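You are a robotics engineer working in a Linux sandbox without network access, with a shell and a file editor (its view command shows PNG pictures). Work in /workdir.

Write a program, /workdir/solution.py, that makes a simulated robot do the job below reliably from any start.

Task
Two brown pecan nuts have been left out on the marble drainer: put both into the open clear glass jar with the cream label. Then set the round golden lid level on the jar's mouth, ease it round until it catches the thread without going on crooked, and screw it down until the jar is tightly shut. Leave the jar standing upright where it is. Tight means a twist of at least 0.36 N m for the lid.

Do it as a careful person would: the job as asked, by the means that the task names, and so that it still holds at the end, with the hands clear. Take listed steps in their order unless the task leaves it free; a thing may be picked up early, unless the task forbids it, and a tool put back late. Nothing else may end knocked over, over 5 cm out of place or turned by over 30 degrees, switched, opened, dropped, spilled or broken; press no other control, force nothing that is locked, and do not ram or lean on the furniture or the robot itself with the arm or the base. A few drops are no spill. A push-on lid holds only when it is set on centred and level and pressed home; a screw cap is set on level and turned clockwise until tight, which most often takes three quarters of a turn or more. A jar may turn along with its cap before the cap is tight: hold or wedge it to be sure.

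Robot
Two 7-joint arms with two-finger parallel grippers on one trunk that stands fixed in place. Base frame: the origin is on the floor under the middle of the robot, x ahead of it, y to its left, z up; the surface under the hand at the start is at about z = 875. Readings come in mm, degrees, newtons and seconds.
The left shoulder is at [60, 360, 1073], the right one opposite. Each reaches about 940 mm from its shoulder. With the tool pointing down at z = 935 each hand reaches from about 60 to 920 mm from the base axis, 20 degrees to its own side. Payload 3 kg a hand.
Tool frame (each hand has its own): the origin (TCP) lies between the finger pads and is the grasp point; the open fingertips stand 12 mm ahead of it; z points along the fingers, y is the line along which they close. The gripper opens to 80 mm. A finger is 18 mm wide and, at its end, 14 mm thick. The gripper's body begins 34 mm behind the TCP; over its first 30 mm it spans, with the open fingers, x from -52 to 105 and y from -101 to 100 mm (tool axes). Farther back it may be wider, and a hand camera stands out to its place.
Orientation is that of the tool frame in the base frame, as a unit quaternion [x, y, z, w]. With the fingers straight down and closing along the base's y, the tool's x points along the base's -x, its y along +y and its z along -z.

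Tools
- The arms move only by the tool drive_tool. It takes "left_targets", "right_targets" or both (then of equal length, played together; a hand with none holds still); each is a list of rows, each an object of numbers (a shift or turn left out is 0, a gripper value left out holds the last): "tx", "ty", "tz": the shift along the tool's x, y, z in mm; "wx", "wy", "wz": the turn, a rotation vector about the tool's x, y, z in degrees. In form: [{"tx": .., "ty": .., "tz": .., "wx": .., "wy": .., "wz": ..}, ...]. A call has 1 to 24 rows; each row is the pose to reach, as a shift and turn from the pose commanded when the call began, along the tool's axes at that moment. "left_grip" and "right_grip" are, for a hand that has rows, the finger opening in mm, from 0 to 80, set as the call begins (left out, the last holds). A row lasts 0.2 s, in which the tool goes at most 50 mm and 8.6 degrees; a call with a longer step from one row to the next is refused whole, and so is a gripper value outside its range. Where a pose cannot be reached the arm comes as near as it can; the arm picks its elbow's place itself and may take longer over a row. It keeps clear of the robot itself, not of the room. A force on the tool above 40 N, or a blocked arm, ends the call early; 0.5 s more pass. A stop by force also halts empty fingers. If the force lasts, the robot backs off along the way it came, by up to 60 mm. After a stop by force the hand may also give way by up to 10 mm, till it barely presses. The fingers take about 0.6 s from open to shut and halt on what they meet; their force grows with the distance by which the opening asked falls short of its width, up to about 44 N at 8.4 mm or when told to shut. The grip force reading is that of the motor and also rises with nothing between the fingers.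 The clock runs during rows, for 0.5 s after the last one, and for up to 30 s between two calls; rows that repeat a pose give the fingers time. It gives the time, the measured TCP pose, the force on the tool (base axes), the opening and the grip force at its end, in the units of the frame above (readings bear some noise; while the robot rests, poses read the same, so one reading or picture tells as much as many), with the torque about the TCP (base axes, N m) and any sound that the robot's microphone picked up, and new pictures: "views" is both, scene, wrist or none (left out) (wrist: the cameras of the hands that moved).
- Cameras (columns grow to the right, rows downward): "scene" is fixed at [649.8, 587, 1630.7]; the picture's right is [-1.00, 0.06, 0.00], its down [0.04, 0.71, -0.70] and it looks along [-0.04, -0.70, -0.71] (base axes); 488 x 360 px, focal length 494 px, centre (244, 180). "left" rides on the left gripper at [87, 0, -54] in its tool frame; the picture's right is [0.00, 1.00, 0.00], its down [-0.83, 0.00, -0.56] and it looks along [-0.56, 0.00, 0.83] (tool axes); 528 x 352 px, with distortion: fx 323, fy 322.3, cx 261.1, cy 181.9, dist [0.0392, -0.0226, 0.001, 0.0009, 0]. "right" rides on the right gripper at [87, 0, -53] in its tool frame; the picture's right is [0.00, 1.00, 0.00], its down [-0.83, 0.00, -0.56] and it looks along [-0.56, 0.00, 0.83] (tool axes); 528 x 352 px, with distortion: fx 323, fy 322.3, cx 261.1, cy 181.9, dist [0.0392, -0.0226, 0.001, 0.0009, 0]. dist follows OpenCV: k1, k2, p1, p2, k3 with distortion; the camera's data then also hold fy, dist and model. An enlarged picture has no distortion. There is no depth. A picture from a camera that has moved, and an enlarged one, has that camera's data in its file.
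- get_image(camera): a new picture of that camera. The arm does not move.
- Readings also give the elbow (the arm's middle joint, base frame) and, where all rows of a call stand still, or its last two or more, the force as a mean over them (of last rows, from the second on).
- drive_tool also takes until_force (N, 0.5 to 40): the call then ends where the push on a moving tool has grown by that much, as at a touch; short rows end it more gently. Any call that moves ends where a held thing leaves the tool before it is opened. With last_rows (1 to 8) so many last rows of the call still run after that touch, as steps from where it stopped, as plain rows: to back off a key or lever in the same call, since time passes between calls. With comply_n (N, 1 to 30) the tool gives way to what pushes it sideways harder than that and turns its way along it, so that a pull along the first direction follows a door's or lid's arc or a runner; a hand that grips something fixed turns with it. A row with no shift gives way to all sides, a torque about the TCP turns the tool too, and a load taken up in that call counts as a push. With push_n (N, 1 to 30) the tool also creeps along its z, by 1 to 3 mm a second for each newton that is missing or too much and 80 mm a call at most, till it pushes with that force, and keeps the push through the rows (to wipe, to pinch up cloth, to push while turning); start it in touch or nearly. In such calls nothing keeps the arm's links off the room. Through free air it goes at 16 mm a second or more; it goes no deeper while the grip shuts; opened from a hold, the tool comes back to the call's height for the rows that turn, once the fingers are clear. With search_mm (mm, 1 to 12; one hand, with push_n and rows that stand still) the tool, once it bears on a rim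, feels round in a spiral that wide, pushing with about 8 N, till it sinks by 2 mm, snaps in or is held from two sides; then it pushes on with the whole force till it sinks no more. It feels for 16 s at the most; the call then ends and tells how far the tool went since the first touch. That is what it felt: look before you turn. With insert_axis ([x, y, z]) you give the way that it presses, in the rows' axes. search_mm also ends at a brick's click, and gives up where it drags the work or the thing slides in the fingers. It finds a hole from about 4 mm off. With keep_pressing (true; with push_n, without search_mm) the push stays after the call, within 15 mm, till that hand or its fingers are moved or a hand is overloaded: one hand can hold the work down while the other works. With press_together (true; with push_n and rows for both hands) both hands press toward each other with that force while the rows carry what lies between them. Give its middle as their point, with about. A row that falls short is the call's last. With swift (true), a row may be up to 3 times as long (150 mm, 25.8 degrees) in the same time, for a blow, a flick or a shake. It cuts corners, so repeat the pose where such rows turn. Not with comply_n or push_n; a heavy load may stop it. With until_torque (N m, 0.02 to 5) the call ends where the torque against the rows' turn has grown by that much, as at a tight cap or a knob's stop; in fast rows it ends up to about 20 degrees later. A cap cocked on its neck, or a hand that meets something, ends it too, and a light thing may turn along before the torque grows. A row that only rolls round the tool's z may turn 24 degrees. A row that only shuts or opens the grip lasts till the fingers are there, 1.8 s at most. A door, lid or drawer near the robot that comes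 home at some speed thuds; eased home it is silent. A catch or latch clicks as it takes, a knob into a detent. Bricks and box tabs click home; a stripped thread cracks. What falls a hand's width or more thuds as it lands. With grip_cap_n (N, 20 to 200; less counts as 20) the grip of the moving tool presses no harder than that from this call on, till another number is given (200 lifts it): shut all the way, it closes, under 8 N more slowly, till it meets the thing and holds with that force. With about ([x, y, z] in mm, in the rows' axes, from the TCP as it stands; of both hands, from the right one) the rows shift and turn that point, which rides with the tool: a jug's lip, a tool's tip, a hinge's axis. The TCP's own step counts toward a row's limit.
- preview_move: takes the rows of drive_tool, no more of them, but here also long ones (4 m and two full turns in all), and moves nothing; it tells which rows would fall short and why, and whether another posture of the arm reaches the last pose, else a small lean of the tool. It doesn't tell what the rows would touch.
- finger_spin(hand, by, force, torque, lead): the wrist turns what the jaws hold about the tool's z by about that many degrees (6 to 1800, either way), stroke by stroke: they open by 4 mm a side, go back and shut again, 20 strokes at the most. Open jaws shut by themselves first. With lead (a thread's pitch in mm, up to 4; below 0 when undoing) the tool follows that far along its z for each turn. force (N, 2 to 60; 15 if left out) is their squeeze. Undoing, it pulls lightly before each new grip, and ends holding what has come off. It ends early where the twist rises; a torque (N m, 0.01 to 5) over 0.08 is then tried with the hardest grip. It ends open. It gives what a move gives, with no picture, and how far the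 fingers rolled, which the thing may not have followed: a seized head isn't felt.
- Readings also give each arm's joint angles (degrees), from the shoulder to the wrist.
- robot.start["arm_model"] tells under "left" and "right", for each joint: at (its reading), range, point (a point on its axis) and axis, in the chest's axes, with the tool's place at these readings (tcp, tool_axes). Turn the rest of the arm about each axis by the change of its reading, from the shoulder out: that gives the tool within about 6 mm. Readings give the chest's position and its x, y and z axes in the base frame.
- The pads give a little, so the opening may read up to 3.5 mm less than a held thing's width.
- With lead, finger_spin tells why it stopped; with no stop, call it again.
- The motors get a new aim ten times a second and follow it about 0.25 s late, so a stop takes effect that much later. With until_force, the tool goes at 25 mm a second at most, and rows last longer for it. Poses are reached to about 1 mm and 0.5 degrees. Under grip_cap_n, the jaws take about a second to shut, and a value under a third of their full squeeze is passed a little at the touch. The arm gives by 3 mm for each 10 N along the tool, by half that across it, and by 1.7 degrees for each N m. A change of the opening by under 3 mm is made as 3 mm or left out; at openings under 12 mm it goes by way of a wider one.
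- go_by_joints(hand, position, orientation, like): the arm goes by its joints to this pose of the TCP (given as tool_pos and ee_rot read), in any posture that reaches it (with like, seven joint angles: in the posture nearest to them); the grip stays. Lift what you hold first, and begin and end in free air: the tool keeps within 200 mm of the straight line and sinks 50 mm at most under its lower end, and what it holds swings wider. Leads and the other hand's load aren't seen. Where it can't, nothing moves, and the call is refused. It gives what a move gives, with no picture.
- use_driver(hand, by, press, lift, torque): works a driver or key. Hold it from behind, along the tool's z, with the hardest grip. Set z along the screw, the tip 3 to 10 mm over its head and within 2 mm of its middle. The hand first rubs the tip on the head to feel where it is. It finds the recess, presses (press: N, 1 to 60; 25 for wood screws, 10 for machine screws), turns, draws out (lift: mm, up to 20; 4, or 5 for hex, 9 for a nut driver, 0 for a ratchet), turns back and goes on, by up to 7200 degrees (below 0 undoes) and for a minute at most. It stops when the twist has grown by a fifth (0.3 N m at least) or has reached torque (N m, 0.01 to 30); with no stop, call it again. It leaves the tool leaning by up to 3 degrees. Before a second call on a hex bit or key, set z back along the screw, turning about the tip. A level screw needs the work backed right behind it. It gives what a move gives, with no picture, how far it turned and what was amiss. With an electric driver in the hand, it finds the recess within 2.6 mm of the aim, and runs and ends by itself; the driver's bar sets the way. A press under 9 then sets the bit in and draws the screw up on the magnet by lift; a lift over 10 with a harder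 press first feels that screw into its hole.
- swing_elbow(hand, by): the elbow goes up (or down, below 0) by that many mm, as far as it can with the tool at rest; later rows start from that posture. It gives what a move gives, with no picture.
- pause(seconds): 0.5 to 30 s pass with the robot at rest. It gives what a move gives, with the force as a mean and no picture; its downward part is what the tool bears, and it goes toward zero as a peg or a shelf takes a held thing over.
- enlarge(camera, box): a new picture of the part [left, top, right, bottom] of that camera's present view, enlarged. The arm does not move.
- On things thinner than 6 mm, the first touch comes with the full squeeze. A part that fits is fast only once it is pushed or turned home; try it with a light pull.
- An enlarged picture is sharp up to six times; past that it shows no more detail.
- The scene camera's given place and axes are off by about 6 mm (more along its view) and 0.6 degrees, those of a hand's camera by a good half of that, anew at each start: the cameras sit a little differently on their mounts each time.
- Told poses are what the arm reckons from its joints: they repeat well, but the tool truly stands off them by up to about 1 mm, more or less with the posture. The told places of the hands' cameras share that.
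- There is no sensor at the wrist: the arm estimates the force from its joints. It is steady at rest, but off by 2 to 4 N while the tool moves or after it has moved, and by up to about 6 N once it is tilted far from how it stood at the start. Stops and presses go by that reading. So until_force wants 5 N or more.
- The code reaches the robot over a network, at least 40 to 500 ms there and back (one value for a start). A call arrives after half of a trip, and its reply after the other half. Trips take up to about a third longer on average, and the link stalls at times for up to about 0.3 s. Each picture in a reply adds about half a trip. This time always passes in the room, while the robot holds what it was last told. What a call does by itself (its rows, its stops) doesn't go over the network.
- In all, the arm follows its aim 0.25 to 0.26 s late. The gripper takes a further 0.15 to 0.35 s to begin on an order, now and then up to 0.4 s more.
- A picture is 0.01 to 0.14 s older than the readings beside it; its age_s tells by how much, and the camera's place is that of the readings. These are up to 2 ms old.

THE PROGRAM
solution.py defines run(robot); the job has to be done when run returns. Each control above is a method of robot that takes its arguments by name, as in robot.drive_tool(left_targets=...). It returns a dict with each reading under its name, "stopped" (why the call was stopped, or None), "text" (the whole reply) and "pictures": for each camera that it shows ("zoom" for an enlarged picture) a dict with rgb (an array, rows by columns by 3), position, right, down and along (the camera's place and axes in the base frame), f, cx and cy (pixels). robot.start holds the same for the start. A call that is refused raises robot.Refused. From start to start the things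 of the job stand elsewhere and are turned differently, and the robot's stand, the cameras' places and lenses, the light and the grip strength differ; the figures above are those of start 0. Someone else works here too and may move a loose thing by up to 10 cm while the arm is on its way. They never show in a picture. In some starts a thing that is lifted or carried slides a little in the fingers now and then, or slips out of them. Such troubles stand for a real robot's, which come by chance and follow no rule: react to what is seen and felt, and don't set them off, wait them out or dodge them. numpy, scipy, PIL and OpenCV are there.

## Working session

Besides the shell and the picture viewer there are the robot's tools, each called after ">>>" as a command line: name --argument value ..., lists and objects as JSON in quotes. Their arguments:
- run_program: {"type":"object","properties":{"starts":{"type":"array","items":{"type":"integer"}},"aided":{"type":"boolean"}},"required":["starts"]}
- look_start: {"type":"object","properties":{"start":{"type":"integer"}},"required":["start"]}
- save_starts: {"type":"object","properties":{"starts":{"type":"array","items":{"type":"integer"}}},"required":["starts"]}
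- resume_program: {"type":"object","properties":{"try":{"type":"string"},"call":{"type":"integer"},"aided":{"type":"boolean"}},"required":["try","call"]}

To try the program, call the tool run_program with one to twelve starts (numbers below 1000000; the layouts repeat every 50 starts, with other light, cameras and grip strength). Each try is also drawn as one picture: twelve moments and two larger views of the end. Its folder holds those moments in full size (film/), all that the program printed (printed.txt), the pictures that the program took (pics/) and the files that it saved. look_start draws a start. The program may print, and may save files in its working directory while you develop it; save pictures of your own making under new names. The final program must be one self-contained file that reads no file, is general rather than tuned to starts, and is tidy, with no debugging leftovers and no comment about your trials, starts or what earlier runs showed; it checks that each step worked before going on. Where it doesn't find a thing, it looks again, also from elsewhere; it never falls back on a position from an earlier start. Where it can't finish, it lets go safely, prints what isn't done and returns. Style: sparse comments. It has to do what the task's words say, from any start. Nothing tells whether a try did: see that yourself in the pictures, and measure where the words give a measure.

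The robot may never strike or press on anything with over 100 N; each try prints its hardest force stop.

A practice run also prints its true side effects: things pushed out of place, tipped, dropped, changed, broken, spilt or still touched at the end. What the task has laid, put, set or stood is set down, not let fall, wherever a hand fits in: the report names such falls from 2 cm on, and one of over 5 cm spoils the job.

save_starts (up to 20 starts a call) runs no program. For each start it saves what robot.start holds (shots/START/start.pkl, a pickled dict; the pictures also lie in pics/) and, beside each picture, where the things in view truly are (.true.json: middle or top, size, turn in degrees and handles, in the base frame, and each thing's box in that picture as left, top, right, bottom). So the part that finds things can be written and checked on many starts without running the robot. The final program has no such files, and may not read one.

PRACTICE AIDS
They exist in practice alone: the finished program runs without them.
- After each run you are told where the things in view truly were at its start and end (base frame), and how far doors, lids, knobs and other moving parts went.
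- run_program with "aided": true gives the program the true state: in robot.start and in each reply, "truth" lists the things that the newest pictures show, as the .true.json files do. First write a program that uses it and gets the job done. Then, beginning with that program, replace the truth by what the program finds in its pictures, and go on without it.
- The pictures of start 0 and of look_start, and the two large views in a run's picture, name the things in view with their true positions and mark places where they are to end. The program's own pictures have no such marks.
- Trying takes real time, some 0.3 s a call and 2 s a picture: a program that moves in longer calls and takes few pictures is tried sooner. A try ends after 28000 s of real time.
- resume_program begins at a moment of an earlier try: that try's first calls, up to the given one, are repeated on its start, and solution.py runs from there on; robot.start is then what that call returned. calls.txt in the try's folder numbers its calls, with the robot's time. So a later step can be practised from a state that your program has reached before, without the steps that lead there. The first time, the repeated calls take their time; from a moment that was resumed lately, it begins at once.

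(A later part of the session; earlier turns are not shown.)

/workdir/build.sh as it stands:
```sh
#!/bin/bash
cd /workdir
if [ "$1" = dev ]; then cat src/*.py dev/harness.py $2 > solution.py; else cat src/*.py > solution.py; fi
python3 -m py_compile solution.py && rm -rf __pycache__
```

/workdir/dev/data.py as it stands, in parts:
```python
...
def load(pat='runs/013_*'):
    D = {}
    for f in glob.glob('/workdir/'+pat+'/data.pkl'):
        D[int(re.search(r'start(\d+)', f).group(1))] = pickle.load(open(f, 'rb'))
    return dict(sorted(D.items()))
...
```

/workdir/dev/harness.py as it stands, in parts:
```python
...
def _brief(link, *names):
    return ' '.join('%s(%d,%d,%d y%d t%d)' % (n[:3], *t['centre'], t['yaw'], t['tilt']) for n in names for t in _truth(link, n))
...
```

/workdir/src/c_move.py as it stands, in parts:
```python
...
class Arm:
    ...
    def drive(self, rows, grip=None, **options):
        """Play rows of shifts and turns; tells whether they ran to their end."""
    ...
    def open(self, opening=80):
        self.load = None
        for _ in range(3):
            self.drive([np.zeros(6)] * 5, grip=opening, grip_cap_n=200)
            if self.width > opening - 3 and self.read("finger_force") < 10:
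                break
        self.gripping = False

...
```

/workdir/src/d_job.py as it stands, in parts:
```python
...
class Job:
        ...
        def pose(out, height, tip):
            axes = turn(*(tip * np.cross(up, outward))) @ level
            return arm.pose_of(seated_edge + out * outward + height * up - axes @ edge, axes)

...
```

>>> resume_program --try "043_start37" --call 116

```text
start 37: the program ran to its end; ended at 483 s after 72 calls; force stops 0; side effects: none; picture: runs/045_start37/film.png
truly, at the start (base frame, mm): pecan nut middle [680.0, -118.0, 887.0], turned 148.0 degrees; biscuit jar middle [563.0, 112.0, 929.0], turned -115.0 degrees; pecan nut middle [656.0, 189.0, 887.0], turned -28.0 degrees; spare wall tap middle [839.0, 56.0, 1162.0], turned to 0.0 degrees (shut 0.0, open 120.0); front right pan grate middle [515.0, 539.0, 886.0], turned -90.0 degrees; front right burner cap middle [515.0, 539.0, 887.0], turned -90.0 degrees; front right burner knob middle [370.0, 497.0, 878.0], turned to 0.0 degrees (shut 0.0, open 160.0)
truly, at the end (base frame, mm): pecan nut middle [558.0, 113.0, 911.0], turned 143.0 degrees; biscuit jar middle [560.0, 114.0, 929.0], turned -115.0 degrees; pecan nut middle [560.0, 109.0, 890.0], turned -29.0 degrees; front right burner knob middle [370.0, 497.0, 878.0], turned to 0.0 degrees (shut 0.0, open 160.0); back right burner knob middle [370.0, 582.0, 878.0], turned to 0.0 degrees (shut 0.0, open 160.0); front right pan grate middle [515.0, 539.0, 886.0], turned -90.0 degrees; front right burner cap middle [515.0, 539.0, 887.0], turned -90.0 degrees; oven knob middle [370.0, 665.0, 878.0], turned to 0.0 degrees (shut 0.0, open 170.0); back left burner knob middle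 [370.0, 747.0, 878.0], turned to 0.0 degrees (shut 0.0, open 160.0)
truly, parts that move: spare wall tap turns from 0 (shut) to 120 (open) degrees: 0 at the start, 0 to 0 on the way, 0 at the end; front right burner knob turns from 0 (shut) to 160 (open) degrees: 0 at the start, 0 to 0 on the way, 0 at the end; back right burner knob turns from 0 (shut) to 160 (open) degrees: 0 at the start, 0 to 0 on the way, 0 at the end; oven knob turns from 0 (shut) to 170 (open) degrees: 0 at the start, 0 to 0 on the way, 0 at the end; back left burner knob turns from 0 (shut) to 160 (open) degrees: 0 at the start, 0 to 0 on the way, 0 at the end; oven lamp switch turns from 0 (shut) to 30 (open) degrees: -0 at the start, -0 to -0 on the way, -0 at the end
Arm left [ 330.8  440.5 1198.1] [ -7.4 -51.1  -6.1 142.8  -4.4  88.1 -11.3] 0
Arm right [ 330.4 -440.5 1200.3] [ -9.1 -50.9  -4.8 142.4  -3.8  88.5 -12. ] 0
Goal right 473 -34 1170 oooooooooooo [  56.   -8.    3.  137. -113.   68.  -46.] [ -8.8 -50.8  -5.  142.3  -4.   88.6 -11.9]
Goal right 473 45 1170 oooooooooooo [  53.  -19.   -1.  148. -119.   63.  -43.] [ -8.9 -50.7  -5.1 142.3  -4.   88.5 -11.8]
Goal right 420 -34 1170 oooooooooooo [  60.  -12.    5.  142. -108.   72.  -47.] [ -8.8 -50.9  -5.  142.4  -4.   88.3 -11.8]
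seat tries 0 cpu 0.4 wall 524
```

```bash
cd /workdir; ./build.sh; cmp solution.py dev/solution_v043.py && echo same
```

```text
same
```

>>> run_program --starts '[734501,281903,905157,467209,118861,652313,39917,843671,570224,996628,325785,710042]'

```text
start 734501: the program ran to its end; ended at 240 s after 137 calls; force stops 0; side effects: none; picture: runs/046_start734501/film.png
truly, at the start (base frame, mm): pecan nut middle [685.0, -153.0, 887.0], turned 162.0 degrees; biscuit jar middle [480.0, -100.0, 930.0], turned 84.0 degrees; pecan nut middle [701.0, 97.0, 887.0], turned -50.0 degrees; sink tap middle [744.0, -512.0, 1176.0], turned to 0.0 degrees (shut 0.0, open 120.0); spare wall tap middle [789.0, 56.0, 1162.0], turned to 0.0 degrees (shut 0.0, open 120.0); lid middle [650.0, -20.0, 882.0], turned -90.0 degrees
truly, at the end (base frame, mm): pecan nut middle [501.0, -107.0, 899.0], turned 154.0 degrees; biscuit jar middle [480.0, -100.0, 929.0], turned 83.0 degrees; pecan nut middle [462.0, -99.0, 893.0], turned -142.0 degrees; lid middle [480.0, -100.0, 979.0], turned 1.0 degrees; sink tap middle [744.0, -512.0, 1176.0], turned to 0.0 degrees (shut 0.0, open 120.0); spare wall tap middle [789.0, 56.0, 1162.0], turned to 0.0 degrees (shut 0.0, open 120.0); blue sink cloth middle [805.0, -66.0, 877.0], its own corners [[766.0, 69.0, 876.0], [746.0, -190.0, 876.0], [750.0, -191.0, 878.0], [776.0, 65.0, 881.0]], 51% lying open
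truly, parts that move: sink tap turns from 0 (shut) to 120 (open) degrees: 0 at the start, 0 to 0 on the way, 0 at the end; spare wall tap turns from 0 (shut) to 120 (open) degrees: 0 at the start, 0 to 0 on the way, 0 at the end
Both nuts are in the jar and its lid is tight.

start 281903: the program ran to its end; ended at 259 s after 128 calls; force stops 0; side effects: none; picture: runs/046_start281903/film.png
truly, at the start (base frame, mm): pecan nut middle [644.0, -267.0, 887.0], turned 139.0 degrees; biscuit jar middle [499.0, -34.0, 929.0], turned 113.0 degrees; pecan nut middle [522.0, 152.0, 887.0], turned -105.0 degrees; dish sponge middle [798.0, 135.0, 913.0]; sponge caddy middle [805.0, 125.0, 896.0], turned -86.0 degrees; dish soap bottle middle [854.0, 21.0, 967.0], turned -80.0 degrees; lid middle [650.0, -70.0, 882.0], turned -90.0 degrees
truly, at the end (base frame, mm): pecan nut middle [495.0, -36.0, 911.0], turned 134.0 degrees; biscuit jar middle [501.0, -34.0, 929.0], turned 111.0 degrees; pecan nut middle [495.0, -32.0, 890.0], turned -105.0 degrees; lid middle [501.0, -34.0, 979.0], turned 5.0 degrees; spare wall tap middle [789.0, 6.0, 1162.0], turned to 0.0 degrees (shut 0.0, open 120.0); blue sink cloth middle [805.0, -117.0, 877.0], its own corners [[766.0, 18.0, 876.0], [746.0, -240.0, 876.0], [750.0, -241.0, 878.0], [776.0, 15.0, 881.0]], 51% lying open; dish sponge middle [798.0, 135.0, 913.0]
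truly, parts that move: front right burner knob turns from 0 (shut) to 160 (open) degrees: 0 at the start, 0 to 0 on the way, 0 at the end; back right burner knob turns from 0 (shut) to 160 (open) degrees: 0 at the start, 0 to 0 on the way, 0 at the end; glass stove lid turns from 0 (shut) to 93 (open) degrees: -0 at the start, -0 to -0 on the way, -0 at the end; spare wall tap turns from 0 (shut) to 120 (open) degrees: 0 at the start, 0 to 0 on the way, 0 at the end
Both nuts are in the jar and its lid is tight.

start 905157: the program ran to its end; ended at 282 s after 139 calls; force stops 0; side effects: none; picture: runs/046_start905157/film.png
truly, at the start (base frame, mm): pecan nut middle [606.0, -190.0, 887.0], turned 82.0 degrees; biscuit jar middle [462.0, 26.0, 929.0], turned 72.0 degrees; pecan nut middle [587.0, 122.0, 887.0], turned -45.0 degrees; spare wall tap middle [739.0, 106.0, 1162.0], turned to 0.0 degrees (shut 0.0, open 120.0); lid middle [600.0, 30.0, 882.0], turned -90.0 degrees; blue sink cloth middle [755.0, -17.0, 877.0], its own corners [[716.0, 118.0, 876.0], [696.0, -140.0, 876.0], [700.0, -141.0, 878.0], [726.0, 115.0, 881.0]], 51% lying open; dish sponge middle [748.0, 235.0, 913.0]
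truly, at the end (base frame, mm): biscuit jar middle [463.0, 29.0, 929.0], turned 72.0 degrees; pecan nut middle [471.0, 35.0, 890.0], turned -50.0 degrees; lid middle [463.0, 29.0, 979.0], turned 1.0 degrees; spare wall tap middle [739.0, 106.0, 1162.0], turned to 0.0 degrees (shut 0.0, open 120.0); blue sink cloth middle [755.0, -17.0, 877.0], its own corners [[716.0, 118.0, 876.0], [696.0, -140.0, 876.0], [700.0, -141.0, 878.0], [726.0, 115.0, 881.0]], 51% lying open; dish sponge middle [748.0, 235.0, 913.0]; dish soap bottle middle [804.0, 121.0, 967.0], turned -80.0 degrees
truly, parts that move: spare wall tap turns from 0 (shut) to 120 (open) degrees: 0 at the start, 0 to 0 on the way, 0 at the end
Both nuts are in the jar and its lid is tight.

start 467209: the program ran to its end; ended at 328 s after 163 calls; force stops 0; side effects: none; picture: runs/046_start467209/film.png
truly, at the start (base frame, mm): pecan nut middle [613.0, -184.0, 887.0], turned -61.0 degrees; biscuit jar middle [584.0, -82.0, 929.0], turned -91.0 degrees; pecan nut middle [750.0, 128.0, 887.0], turned -31.0 degrees; sink tap middle [794.0, -512.0, 1176.0], turned to 0.0 degrees (shut 0.0, open 120.0)
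truly, at the end (base frame, mm): pecan nut middle [605.0, -91.0, 890.0], turned 87.0 degrees; biscuit jar middle [588.0, -82.0, 929.0], turned -87.0 degrees; pecan nut middle [574.0, -81.0, 890.0], turned -152.0 degrees; lid middle [588.0, -82.0, 979.0], turned 5.0 degrees; spare wall tap middle [839.0, 56.0, 1162.0], turned to 0.0 degrees (shut 0.0, open 120.0); blue sink cloth middle [855.0, -66.0, 877.0], its own corners [[816.0, 69.0, 876.0], [796.0, -190.0, 876.0], [800.0, -191.0, 878.0], [826.0, 65.0, 881.0]], 51% lying open; dish soap bottle middle [904.0, 71.0, 967.0], turned -80.0 degrees
truly, parts that move: sink tap turns from 0 (shut) to 120 (open) degrees: 0 at the start, 0 to 0 on the way, 0 at the end; front right burner knob turns from 0 (shut) to 160 (open) degrees: 0 at the start, 0 to 0 on the way, 0 at the end; back right burner knob turns from 0 (shut) to 160 (open) degrees: 0 at the start, 0 to 0 on the way, 0 at the end; oven knob turns from 0 (shut) to 170 (open) degrees: 0 at the start, 0 to 0 on the way, 0 at the end; back left burner knob turns from 0 (shut) to 160 (open) degrees: 0 at the start, 0 to 0 on the way, 0 at the end; spare wall tap turns from 0 (shut) to 120 (open) degrees: 0 at the start, 0 to 0 on the way, 0 at the end
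Both nuts are in the jar and its lid is tight.

start 118861: the program ran to its end; ended at 289 s after 150 calls; force stops 0; side effects: none; picture: runs/046_start118861/film.png
truly, at the start (base frame, mm): pecan nut middle [729.0, -139.0, 887.0], turned -105.0 degrees; biscuit jar middle [511.0, 55.0, 929.0], turned 31.0 degrees; pecan nut middle [671.0, 255.0, 887.0], turned -82.0 degrees; spare wall tap middle [789.0, 56.0, 1162.0], turned to 0.0 degrees (shut 0.0, open 120.0); lid middle [650.0, -20.0, 882.0], turned -90.0 degrees; dish sponge middle [798.0, 185.0, 913.0]
truly, at the end (base frame, mm): pecan nut middle [509.0, 37.0, 896.0], turned -98.0 degrees; biscuit jar middle [513.0, 56.0, 929.0], turned 35.0 degrees; pecan nut middle [514.0, 70.0, 890.0], turned 87.0 degrees; lid middle [513.0, 56.0, 979.0], turned 6.0 degrees; spare wall tap middle [789.0, 56.0, 1162.0], turned to 0.0 degrees (shut 0.0, open 120.0); dish sponge middle [798.0, 185.0, 913.0]; sponge caddy middle [805.0, 175.0, 896.0], turned -86.0 degrees; blue sink cloth middle [805.0, -67.0, 877.0], its own corners [[766.0, 68.0, 876.0], [746.0, -190.0, 876.0], [750.0, -191.0, 878.0], [776.0, 65.0, 881.0]], 51% lying open; dish soap bottle middle [854.0, 71.0, 967.0], turned -80.0 degrees
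truly, parts that move: spare wall tap turns from 0 (shut) to 120 (open) degrees: 0 at the start, 0 to 0 on the way, 0 at the end; oven lamp switch turns from 0 (shut) to 30 (open) degrees: -0 at the start, -0 to -0 on the way, -0 at the end
Both nuts are in the jar and its lid is tight.

start 652313: the program ran to its end; ended at 290 s after 134 calls; force stops 0; side effects: none; picture: runs/046_start652313/film.png
truly, at the start (base frame, mm): pecan nut middle [642.0, -155.0, 887.0], turned 155.0 degrees; biscuit jar middle [476.0, 18.0, 929.0], turned 152.0 degrees; pecan nut middle [606.0, 170.0, 887.0], turned -152.0 degrees; spare wall tap middle [739.0, 6.0, 1162.0], turned to 0.0 degrees (shut 0.0, open 120.0); lid middle [600.0, -70.0, 882.0], turned -90.0 degrees; blue sink cloth middle [755.0, -117.0, 877.0], its own corners [[716.0, 18.0, 876.0], [696.0, -240.0, 876.0], [700.0, -241.0, 878.0], [726.0, 15.0, 881.0]], 51% lying open; dish soap bottle middle [804.0, 21.0, 967.0], turned -80.0 degrees
truly, at the end (base frame, mm): pecan nut middle [496.0, 5.0, 899.0], turned -21.0 degrees; biscuit jar middle [479.0, 17.0, 929.0], turned 155.0 degrees; pecan nut middle [474.0, 26.0, 890.0], turned -152.0 degrees; lid middle [479.0, 17.0, 979.0], turned 5.0 degrees; spare wall tap middle [739.0, 6.0, 1162.0], turned to 0.0 degrees (shut 0.0, open 120.0); dish sponge middle [748.0, 135.0, 913.0]; glass stove lid middle [577.0, 607.0, 918.0], turned to -0.0 degrees (shut 0.0, open 93.0); sponge caddy middle [755.0, 125.0, 896.0], turned -86.0 degrees; blue sink cloth middle [755.0, -117.0, 877.0], its own corners [[716.0, 18.0, 876.0], [696.0, -240.0, 876.0], [700.0, -241.0, 878.0], [726.0, 15.0, 881.0]], 51% lying open; dish soap bottle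 middle [804.0, 21.0, 967.0], turned -80.0 degrees; back right pan grate middle [635.0, 489.0, 886.0], turned -90.0 degrees
truly, parts that move: spare wall tap turns from 0 (shut) to 120 (open) degrees: 0 at the start, 0 to 0 on the way, 0 at the end; glass stove lid turns from 0 (shut) to 93 (open) degrees: -0 at the start, -0 to -0 on the way, -0 at the end; oven lamp switch turns from 0 (shut) to 30 (open) degrees: -0 at the start, -0 to -0 on the way, -0 at the end
Both nuts are in the jar and its lid is tight.

start 39917: the program ran to its end; ended at 317 s after 157 calls; force stops 0; side effects: none; picture: runs/046_start39917/film.png
truly, at the start (base frame, mm): pecan nut middle [626.0, -65.0, 887.0], turned 71.0 degrees; biscuit jar middle [531.0, 126.0, 929.0], turned -52.0 degrees; pecan nut middle [695.0, 163.0, 887.0], turned 123.0 degrees; spare wall tap middle [839.0, 56.0, 1162.0], turned to 0.0 degrees (shut 0.0, open 120.0); lid middle [700.0, -20.0, 882.0], turned -90.0 degrees; front right pan grate middle [515.0, 539.0, 886.0], turned -90.0 degrees; front right burner knob middle [370.0, 497.0, 878.0], turned to 0.0 degrees (shut 0.0, open 160.0); front right burner cap middle [515.0, 539.0, 887.0], turned -90.0 degrees
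truly, at the end (base frame, mm): pecan nut middle [540.0, 145.0, 899.0], turned -61.0 degrees; biscuit jar middle [532.0, 125.0, 929.0], turned -50.0 degrees; pecan nut middle [523.0, 124.0, 890.0], turned 123.0 degrees; lid middle [532.0, 125.0, 979.0], turned 3.0 degrees; back right burner knob middle [370.0, 582.0, 878.0], turned to 0.0 degrees (shut 0.0, open 160.0); front right pan grate middle [515.0, 539.0, 886.0], turned -90.0 degrees; front right burner cap middle [515.0, 539.0, 887.0], turned -90.0 degrees; oven knob middle [370.0, 665.0, 878.0], turned to 0.0 degrees (shut 0.0, open 170.0); spare wall tap middle [839.0, 56.0, 1162.0], turned to 0.0 degrees (shut 0.0, open 120.0); dish sponge middle [848.0, 185.0, 913.0]; sponge caddy middle [855.0, 175.0, 896.0], turned -86.0 degrees; back left burner knob middle [370.0, 747.0, 878.0], turned to 0.0 degrees (shut 0.0, open 160.0)
truly, parts that move: spare wall tap turns from 0 (shut) to 120 (open) degrees: 0 at the start, 0 to 0 on the way, 0 at the end; front right burner knob turns from 0 (shut) to 160 (open) degrees: 0 at the start, 0 to 0 on the way, 0 at the end; back right burner knob turns from 0 (shut) to 160 (open) degrees: 0 at the start, 0 to 0 on the way, 0 at the end; oven lamp switch turns from 0 (shut) to 30 (open) degrees: -0 at the start, -0 to -0 on the way, -0 at the end; oven knob turns from 0 (shut) to 170 (open) degrees: 0 at the start, 0 to 0 on the way, 0 at the end; back left burner knob turns from 0 (shut) to 160 (open) degrees: 0 at the start, 0 to 0 on the way, 0 at the end
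Both nuts are in the jar and its lid is tight.

start 843671: the program ran to its end; ended at 275 s after 139 calls; force stops 0; side effects: none; picture: runs/046_start843671/film.png
truly, at the start (base frame, mm): pecan nut middle [632.0, -237.0, 887.0], turned 62.0 degrees; biscuit jar middle [549.0, -103.0, 929.0], turned -6.0 degrees; pecan nut middle [634.0, 72.0, 887.0], turned -79.0 degrees; spare wall tap middle [789.0, 56.0, 1162.0], turned to 0.0 degrees (shut 0.0, open 120.0); lid middle [650.0, -20.0, 882.0], turned -90.0 degrees; dish sponge middle [798.0, 185.0, 913.0]
truly, at the end (base frame, mm): pecan nut middle [542.0, -99.0, 890.0], turned 63.0 degrees; biscuit jar middle [549.0, -102.0, 929.0], turned -6.0 degrees; pecan nut middle [565.0, -112.0, 890.0], turned -113.0 degrees; lid middle [549.0, -102.0, 979.0], turned 3.0 degrees; spare wall tap middle [789.0, 56.0, 1162.0], turned to 0.0 degrees (shut 0.0, open 120.0); blue sink cloth middle [805.0, -67.0, 877.0], its own corners [[766.0, 68.0, 876.0], [746.0, -190.0, 876.0], [750.0, -191.0, 878.0], [776.0, 65.0, 881.0]], 51% lying open; dish soap bottle middle [854.0, 71.0, 967.0], turned -80.0 degrees
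truly, parts that move: spare wall tap turns from 0 (shut) to 120 (open) degrees: 0 at the start, 0 to 0 on the way, 0 at the end; front right burner knob turns from 0 (shut) to 160 (open) degrees: 0 at the start, 0 to 0 on the way, 0 at the end; back right burner knob turns from 0 (shut) to 160 (open) degrees: 0 at the start, 0 to 0 on the way, 0 at the end; back left burner knob turns from 0 (shut) to 160 (open) degrees: 0 at the start, 0 to 0 on the way, 0 at the end
Both nuts are in the jar and its lid is tight.

start 570224: the program ran to its end; ended at 265 s after 142 calls; force stops 0; side effects: none; picture: runs/046_start570224/film.png
truly, at the start (base frame, mm): pecan nut middle [649.0, 50.0, 887.0], turned 89.0 degrees; biscuit jar middle [520.0, 80.0, 929.0], turned 114.0 degrees; pecan nut middle [597.0, 170.0, 887.0], turned -149.0 degrees; lid middle [650.0, -20.0, 882.0], turned -90.0 degrees; back right pan grate middle [685.0, 539.0, 886.0], turned -90.0 degrees; front right pan grate middle [465.0, 539.0, 886.0], turned -90.0 degrees; back right burner cap middle [685.0, 539.0, 887.0], turned -90.0 degrees; dish sponge middle [798.0, 185.0, 913.0]; sponge caddy middle [805.0, 175.0, 896.0], turned -86.0 degrees; glass stove lid middle [626.0, 657.0, 918.0], turned to -0.0 degrees (shut 0.0, open 93.0); blue sink cloth middle [805.0, -66.0, 877.0], its own corners [[766.0, 69.0, 876.0], [746.0, -190.0, 876.0], [750.0, -191.0, 878.0], [776.0, 65.0, 881.0]], 51% lying open
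truly, at the end (base frame, mm): pecan nut middle [513.0, 84.0, 890.0], turned 138.0 degrees; biscuit jar middle [528.0, 82.0, 929.0], turned 114.0 degrees; pecan nut middle [546.0, 94.0, 899.0], turned -68.0 degrees; lid middle [528.0, 82.0, 979.0], turned 6.0 degrees; dish sponge middle [798.0, 185.0, 913.0]; sponge caddy middle [805.0, 175.0, 896.0], turned -86.0 degrees; dish soap bottle middle [854.0, 71.0, 967.0], turned -80.0 degrees; blue sink cloth middle [805.0, -66.0, 877.0], its own corners [[766.0, 69.0, 876.0], [746.0, -190.0, 876.0], [750.0, -191.0, 878.0], [776.0, 65.0, 881.0]], 51% lying open
truly, parts that move: glass stove lid turns from 0 (shut) to 93 (open) degrees: -0 at the start, -0 to -0 on the way, -0 at the end; oven lamp switch turns from 0 (shut) to 30 (open) degrees: -0 at the start, -0 to -0 on the way, -0 at the end; front right burner knob turns from 0 (shut) to 160 (open) degrees: 0 at the start, 0 to 0 on the way, 0 at the end
Both nuts are in the jar and its lid is tight.

start 996628: the program ran to its end; ended at 355 s after 164 calls; force stops 0; side effects: none; picture: runs/046_start996628/film.png
truly, at the start (base frame, mm): pecan nut middle [539.0, -42.0, 887.0], turned -143.0 degrees; biscuit jar middle [465.0, 43.0, 929.0], turned -17.0 degrees; pecan nut middle [616.0, 113.0, 887.0], turned 49.0 degrees; spare wall tap middle [739.0, 106.0, 1162.0], turned to 0.0 degrees (shut 0.0, open 120.0); dish sponge middle [748.0, 235.0, 913.0]; dish soap bottle middle [804.0, 121.0, 967.0], turned -80.0 degrees; sponge caddy middle [755.0, 225.0, 896.0], turned -86.0 degrees; lid middle [600.0, 30.0, 882.0], turned -90.0 degrees; blue sink cloth middle [755.0, -16.0, 877.0], its own corners [[716.0, 119.0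, 876.0], [696.0, -140.0, 876.0], [700.0, -141.0, 878.0], [726.0, 115.0, 881.0]], 51% lying open
truly, at the end (base frame, mm): pecan nut middle [475.0, 43.0, 890.0], turned -129.0 degrees; biscuit jar middle [463.0, 42.0, 929.0], turned -17.0 degrees; lid middle [463.0, 42.0, 979.0], turned 4.0 degrees; front right pan grate middle [415.0, 589.0, 886.0], turned -90.0 degrees; front right burner cap middle [415.0, 589.0, 887.0], turned -90.0 degrees; back right burner knob middle [270.0, 632.0, 878.0], turned to 0.0 degrees (shut 0.0, open 160.0); spare wall tap middle [739.0, 106.0, 1162.0], turned to 0.0 degrees (shut 0.0, open 120.0); blue sink cloth middle [755.0, -16.0, 877.0], its own corners [[716.0, 119.0, 876.0], [696.0, -140.0, 876.0], [700.0, -141.0, 878.0], [726.0, 115.0, 881.0]], 51% lying open; oven knob middle [270.0, 715.0, 878.0], turned to 0.0 degrees (shut 0.0, open 170.0); dish sponge middle [748.0, 235.0, 913.0]; dish soap bottle middle [804.0, 121.0, 967.0], turned -80.0 degrees
truly, parts that move: spare wall tap turns from 0 (shut) to 120 (open) degrees: 0 at the start, 0 to 0 on the way, 0 at the end; front right burner knob turns from 0 (shut) to 160 (open) degrees: 0 at the start, 0 to 0 on the way, 0 at the end; back right burner knob turns from 0 (shut) to 160 (open) degrees: 0 at the start, 0 to 0 on the way, 0 at the end; oven knob turns from 0 (shut) to 170 (open) degrees: 0 at the start, 0 to 0 on the way, 0 at the end
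Both nuts are in the jar and its lid is tight.

start 325785: the program ran to its end; ended at 376 s after 171 calls; force stops 0; side effects: none; picture: runs/046_start325785/film.png
truly, at the start (base frame, mm): pecan nut middle [692.0, -274.0, 887.0], turned 35.0 degrees; biscuit jar middle [555.0, -124.0, 929.0], turned 74.0 degrees; pecan nut middle [692.0, 147.0, 887.0], turned -143.0 degrees; spare wall tap middle [839.0, 6.0, 1162.0], turned to 0.0 degrees (shut 0.0, open 120.0)
truly, at the end (base frame, mm): pecan nut middle [550.0, -119.0, 890.0], turned 39.0 degrees; biscuit jar middle [553.0, -122.0, 929.0], turned 74.0 degrees; pecan nut middle [549.0, -118.0, 911.0], turned -140.0 degrees; lid middle [553.0, -122.0, 979.0], turned 3.0 degrees; spare wall tap middle [839.0, 6.0, 1162.0], turned to 0.0 degrees (shut 0.0, open 120.0); blue sink cloth middle [855.0, -116.0, 877.0], its own corners [[816.0, 19.0, 876.0], [796.0, -240.0, 876.0], [800.0, -241.0, 878.0], [826.0, 15.0, 881.0]], 51% lying open
truly, parts that move: spare wall tap turns from 0 (shut) to 120 (open) degrees: 0 at the start, 0 to 0 on the way, 0 at the end; oven lamp switch turns from 0 (shut) to 30 (open) degrees: -0 at the start, -0 to -0 on the way, -0 at the end; front right burner knob turns from 0 (shut) to 160 (open) degrees: 0 at the start, 0 to 0 on the way, 0 at the end; oven knob turns from 0 (shut) to 170 (open) degrees: 0 at the start, 0 to 0 on the way, 0 at the end; back left burner knob turns from 0 (shut) to 160 (open) degrees: 0 at the start, 0 to 0 on the way, 0 at the end
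Both nuts are in the jar and its lid is tight.

start 710042: the program ran to its end; ended at 303 s after 152 calls; force stops 0; side effects: none; picture: runs/046_start710042/film.png
truly, at the start (base frame, mm): pecan nut middle [512.0, -162.0, 887.0], turned 0.0 degrees; biscuit jar middle [487.0, 32.0, 929.0], turned 96.0 degrees; pecan nut middle [644.0, 101.0, 887.0], turned -89.0 degrees; dish sponge middle [798.0, 185.0, 913.0]; lid middle [650.0, -20.0, 882.0], turned -90.0 degrees; sponge caddy middle [805.0, 175.0, 896.0], turned -86.0 degrees; dish soap bottle middle [854.0, 71.0, 967.0], turned -80.0 degrees; blue sink cloth middle [805.0, -67.0, 877.0], its own corners [[766.0, 68.0, 876.0], [746.0, -190.0, 876.0], [750.0, -191.0, 878.0], [776.0, 65.0, 881.0]], 51% lying open
truly, at the end (base frame, mm): pecan nut middle [485.0, 15.0, 890.0], turned 3.0 degrees; biscuit jar middle [491.0, 31.0, 929.0], turned 89.0 degrees; pecan nut middle [488.0, 46.0, 890.0], turned 130.0 degrees; lid middle [491.0, 31.0, 979.0], turned 6.0 degrees; front right burner knob middle [320.0, 497.0, 878.0], turned to 0.0 degrees (shut 0.0, open 160.0); front right pan grate middle [465.0, 539.0, 886.0], turned -90.0 degrees; back right burner knob middle [320.0, 582.0, 878.0], turned to 0.0 degrees (shut 0.0, open 160.0); front right burner cap middle [465.0, 539.0, 887.0], turned -90.0 degrees; oven knob middle [320.0, 665.0, 878.0], turned to 0.0 degrees (shut 0.0, open 170.0); spare wall tap middle [789.0, 56.0, 1162.0], turned to 0.0 degrees (shut 0.0, open 120.0); back left burner knob middle [320.0, 747.0, 878.0], turned to 0.0 degrees (shut 0.0, open 160.0); dish sponge middle [798.0, 185.0, 913.0]; blue sink cloth middle [805.0, -67.0, 877.0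], its own corners [[766.0, 68.0, 876.0], [746.0, -190.0, 876.0], [750.0, -191.0, 878.0], [776.0, 65.0, 881.0]], 51% lying open
truly, parts that move: front right burner knob turns from 0 (shut) to 160 (open) degrees: 0 at the start, 0 to 0 on the way, 0 at the end; back right burner knob turns from 0 (shut) to 160 (open) degrees: 0 at the start, 0 to 0 on the way, 0 at the end; oven knob turns from 0 (shut) to 170 (open) degrees: 0 at the start, 0 to 0 on the way, 0 at the end; back left burner knob turns from 0 (shut) to 160 (open) degrees: 0 at the start, 0 to 0 on the way, 0 at the end; oven lamp switch turns from 0 (shut) to 30 (open) degrees: -0 at the start, -0 to -0 on the way, -0 at the end; spare wall tap turns from 0 (shut) to 120 (open) degrees: 0 at the start, 0 to 0 on the way, 0 at the end
Both nuts are in the jar and its lid is tight.
```

```bash
cd /workdir; ls runs/046_start905157/pics | grep png | tr '\n' ' '; echo; ls runs/046_start996628/pics | grep png | tr '\n' ' '; python3 - <<'EOF'
import glob,json,numpy as np
from PIL import Image
ims=[]
for run,jar in (('046_start905157',(463,29)),('046_start996628',(463,42))):
    best=[]
    for p in sorted(glob.glob(f'/workdir/runs/{run}/pics/*.json')):
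        if 'true' in p or 'scene' in p: continue
        d=json.load(open(p))
        pos=d.get('position')
        if pos and np.hypot(pos[0]-jar[0],pos[1]-jar[1])<20 and pos[2]>1120: best.append(p)
    print(run,[b.split('/')[-1] for b in best])
    ims.append(Image.open(best[-1].replace('.json','.png')).convert('RGB'))
o=Image.new('RGB',(1056,352))
for i,im in enumerate(ims): o.paste(im,(528*i,0))
o.save('/tmp/a.png')
EOF
```

```text
000_left.png 000_right.png 000_scene.png 003_left.png 008_left.png 011_left.png 013_left.png 019_right.png 021_right.png 024_right.png 026_right.png 030_right.png 037_right.png 041_right.png 049_left.png 053_right.png 057_right.png 066_right.png 072_right.png 079_left.png 081_left.png 085_left.png 093_left.png 103_left.png 109_right.png 114_right.png 117_right.png 124_left.png 172_right.png 
000_left.png 000_right.png 000_scene.png 004_left.png 008_left.png 011_left.png 013_left.png 019_right.png 022_right.png 024_right.png 027_right.png 031_right.png 039_right.png 044_right.png 051_left.png 054_left.png 058_left.png 064_left.png 070_left.png 075_left.png 079_left.png 083_left.png 090_left.png 100_left.png 105_right.png 111_right.png 113_right.png 120_left.png 199_right.png 046_start905157 ['049_left.json', '079_left.json']
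046_start996628 ['051_left.json', '075_left.json']
```

View /tmp/a.png

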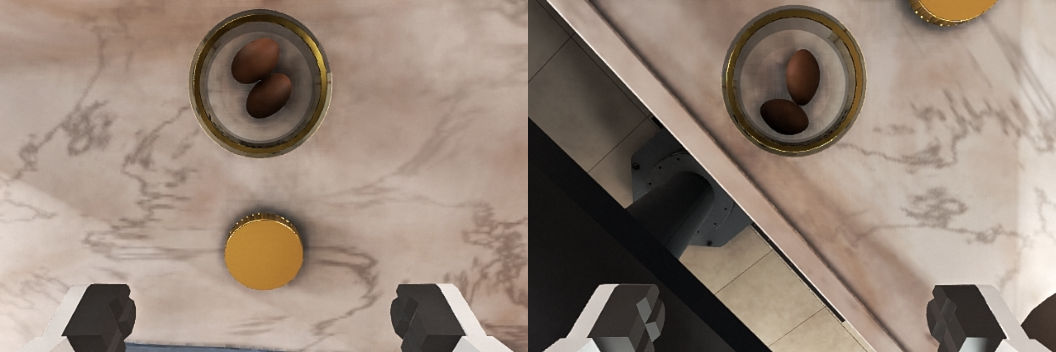

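```bash
cd /workdir; cat > dev/seatyaw.py <<'EOF'
import glob,json,sys,numpy as np
for run in sys.argv[1:]:
    rows=[]
    for p in sorted(glob.glob(f'/workdir/runs/{run}/pics/*.json')):
        if 'true' in p or 'scene' in p: continue
        d=json.load(open(p)); r=d['right']
        rows.append('%s %s y%.0f'%(p.split('/')[-1][:5],np.round(d['position']).astype(int),np.degrees(np.arctan2(r[1],r[0]))))
    print(run,' | '.join(rows[-10:-4]))
EOF
python3 dev/seatyaw.py 043_start42 046_start710042 039_start25 039_start26
```

```text
043_start42 077_l [ 488   31 1142] y90 | 079_l [ 564  -20 1078] y90 | 083_l [564 -20 988] y90 | 090_l [ 421   32 1065] y90 | 101_l [ 402   32 1078] y90 | 106_r [ 345   32 1143] y-90
046_start710042 085_l [ 487   32 1141] y90 | 089_l [ 565  -18 1078] y90 | 093_l [562 -20 988] y90 | 099_l [ 419   33 1065] y90 | 108_l [ 400   32 1077] y90 | 113_r [ 342   31 1144] y-90
039_start25 075_r [ 526  -48 1144] y90 | 079_r [ 563   29 1076] y90 | 083_r [561  30 989] y90 | 090_r [ 461  -50 1065] y90 | 103_r [ 442  -48 1078] y90 | 108_l [ 380  -48 1143] y-90
039_start26 074_l [ 550   87 1142] y21 | 077_l [ 737   32 1077] y-90 | 080_l [736  33 988] y-90 | 088_l [ 616   87 1065] y-90 | 101_l [ 633   86 1077] y-90 | 107_r [ 400   85 1143] y-90
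```

```bash
cd /workdir; tail -26 runs/046_start710042/calls.txt | awk '{printf "%s:%s:%s ", $1, $2, substr($4,1,4)} END {print ""}'; grep -E "w(6[0-9]|80)" runs/042_start126/track.txt | sed -n '/ 6[45][0-9]\. *3[0-9]\. *\(89\|93\)/,+16p' | cut -c1-130 | head -24
```

```text
127:251.8:driv 128:254.4:driv 129:258.7:driv 130:261.3:driv 131:264.2:driv 132:265.4:driv 133:268.1:driv 134:271.3:driv 135:272.7:driv 136:274.0:driv 137:275.4:driv 138:276.7:driv 139:278.0:driv 140:279.4:driv 141:280.7:driv 142:282.0:driv 143:283.4:driv 144:285.5:driv 145:287.0:driv 146:288.6:driv 147:293.6:driv 148:295.9:driv 149:297.7:driv 150:301.2:driv 151:302.8:driv 152:303.0:get_ 
```

```bash
cd /workdir; cat > dev/e27.py <<'EOF'

_main = run
def body(robot):
    job = Job(robot)
    holder, arm = job.arms if job.arms[0].sideways else job.arms[::-1]
    robot.pause(seconds=0.5)
    print('Arm', arm.name, arm.width, 'holder', holder.width, 'Tz %.2f %.2f' % (arm.twist, holder.twist))
    for _ in range(9):
        arm.drive([[0, 0, 0, 0, 0, 2]] * 3)
        print('Step y%.0f Tz %.2f holder %.2f' % (arm.pose.yaw, arm.twist, holder.twist), _brief(job.link, 'lid', 'biscuit jar'))
    arm.open()
    print('Open Tz %.2f holder %.2f' % (arm.twist, holder.twist))
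def run(robot): _main(robot, body)
EOF
./build.sh dev dev/e27.py; grep -E "lid\(" runs/042_start126/track.txt | awk '{for(i=1;i<=NF;i++) if($i ~ /^lid\(/) {y=$(i+1); if(y!=p) print $1,$3,$4,$5,$6,$7,$8,$i,y; p=y}}' | head -8
```

```text
#2 drive l [ 450. 0. 1230.] lid(650,30,882 y-90
#69 drive l [ 560. 85. 1000.] lid(559,85,992 y-78
#88 drive r [541. 82. 955.] w79.9 lid(547,85,982 y-80
#99 drive l [547. 84. 987.] w67.3 lid(547,84,981 y-139
#100 drive l [547. 84. 987.] w67.3 lid(547,84,981 y-141
#101 drive l [547. 84. 987.] w67.3 lid(547,84,981 y-143
#102 drive l [547. 84. 987.] w67.3 lid(547,84,981 y-145
#103 drive l [547. 84. 986.] w67.3 lid(547,84,981 y-147
```

>>> resume_program --try "046_start710042" --call 143 --aided true

```text
start 710042: the program ran to its end; ended at 299 s after 11 calls; force stops 0; side effects: biscuit jar is still touched; picture: runs/047_start710042/film.png
truly, at the start (base frame, mm): pecan nut middle [512.0, -162.0, 887.0], turned 0.0 degrees; biscuit jar middle [487.0, 32.0, 929.0], turned 96.0 degrees; pecan nut middle [644.0, 101.0, 887.0], turned -89.0 degrees; dish sponge middle [798.0, 185.0, 913.0]; lid middle [650.0, -20.0, 882.0], turned -90.0 degrees; sponge caddy middle [805.0, 175.0, 896.0], turned -86.0 degrees; dish soap bottle middle [854.0, 71.0, 967.0], turned -80.0 degrees; blue sink cloth middle [805.0, -67.0, 877.0], its own corners [[766.0, 68.0, 876.0], [746.0, -190.0, 876.0], [750.0, -191.0, 878.0], [776.0, 65.0, 881.0]], 51% lying open
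truly, at the end (base frame, mm): biscuit jar middle [497.0, 31.0, 929.0], turned 76.0 degrees; pecan nut middle [498.0, 46.0, 890.0], turned 117.0 degrees; lid middle [497.0, 31.0, 979.0], turned -8.0 degrees; blue sink cloth middle [805.0, -67.0, 877.0], its own corners [[766.0, 68.0, 876.0], [746.0, -190.0, 876.0], [750.0, -191.0, 878.0], [776.0, 65.0, 881.0]], 51% lying open; spare wall tap middle [789.0, 56.0, 1162.0], turned to 0.0 degrees (shut 0.0, open 120.0); dish sponge middle [798.0, 185.0, 913.0]; sponge caddy middle [805.0, 175.0, 896.0], turned -86.0 degrees; dish soap bottle middle [854.0, 71.0, 967.0], turned -80.0 degrees
truly, parts that move: front right burner knob turns from 0 (shut) to 160 (open) degrees: 0 at the start, 0 to 0 on the way, 0 at the end; back right burner knob turns from 0 (shut) to 160 (open) degrees: 0 at the start, 0 to 0 on the way, 0 at the end; oven knob turns from 0 (shut) to 170 (open) degrees: 0 at the start, 0 to 0 on the way, 0 at the end; back left burner knob turns from 0 (shut) to 160 (open) degrees: 0 at the start, 0 to 0 on the way, 0 at the end; oven lamp switch turns from 0 (shut) to 30 (open) degrees: -0 at the start, -0 to -0 on the way, -0 at the end; spare wall tap turns from 0 (shut) to 120 (open) degrees: 0 at the start, 0 to 0 on the way, 0 at the end
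Arm left 66.2 holder 79.4 Tz 0.44 -0.25
Step y-203 Tz 0.54 holder -0.30 lid(491,30,979 y3 t0) bis(491,30,929 y88 t0)
Step y-204 Tz 1.00 holder -0.75 lid(491,30,979 y3 t0) bis(491,30,929 y87 t0)
Step y-205 Tz 1.39 holder -0.95 lid(491,30,979 y1 t0) bis(491,30,929 y86 t0)
Step y-208 Tz 1.31 holder -0.81 lid(491,30,979 y-1 t0) bis(491,30,929 y83 t0)
Step y-210 Tz 0.80 holder -0.48 lid(492,31,979 y-4 t0) bis(492,31,929 y80 t0)
Step y-212 Tz 1.14 holder -0.79 lid(492,31,979 y-6 t0) bis(492,31,929 y79 t0)
Step y-214 Tz 1.14 holder -0.91 lid(493,31,979 y-7 t0) bis(493,31,929 y77 t0)
Step y-216 Tz 1.33 holder -1.02 lid(493,31,979 y-9 t0) bis(494,31,929 y75 t0)
Step y-217 Tz 1.55 holder -1.19 lid(494,31,979 y-11 t0) bis(494,31,929 y74 t0)
Open Tz -0.05 holder 0.24
seat tries 0 cpu 0.1 wall 78
```

```bash
cd /workdir; ./build.sh; cmp solution.py dev/solution_v043.py && echo same
```

```text
same
```

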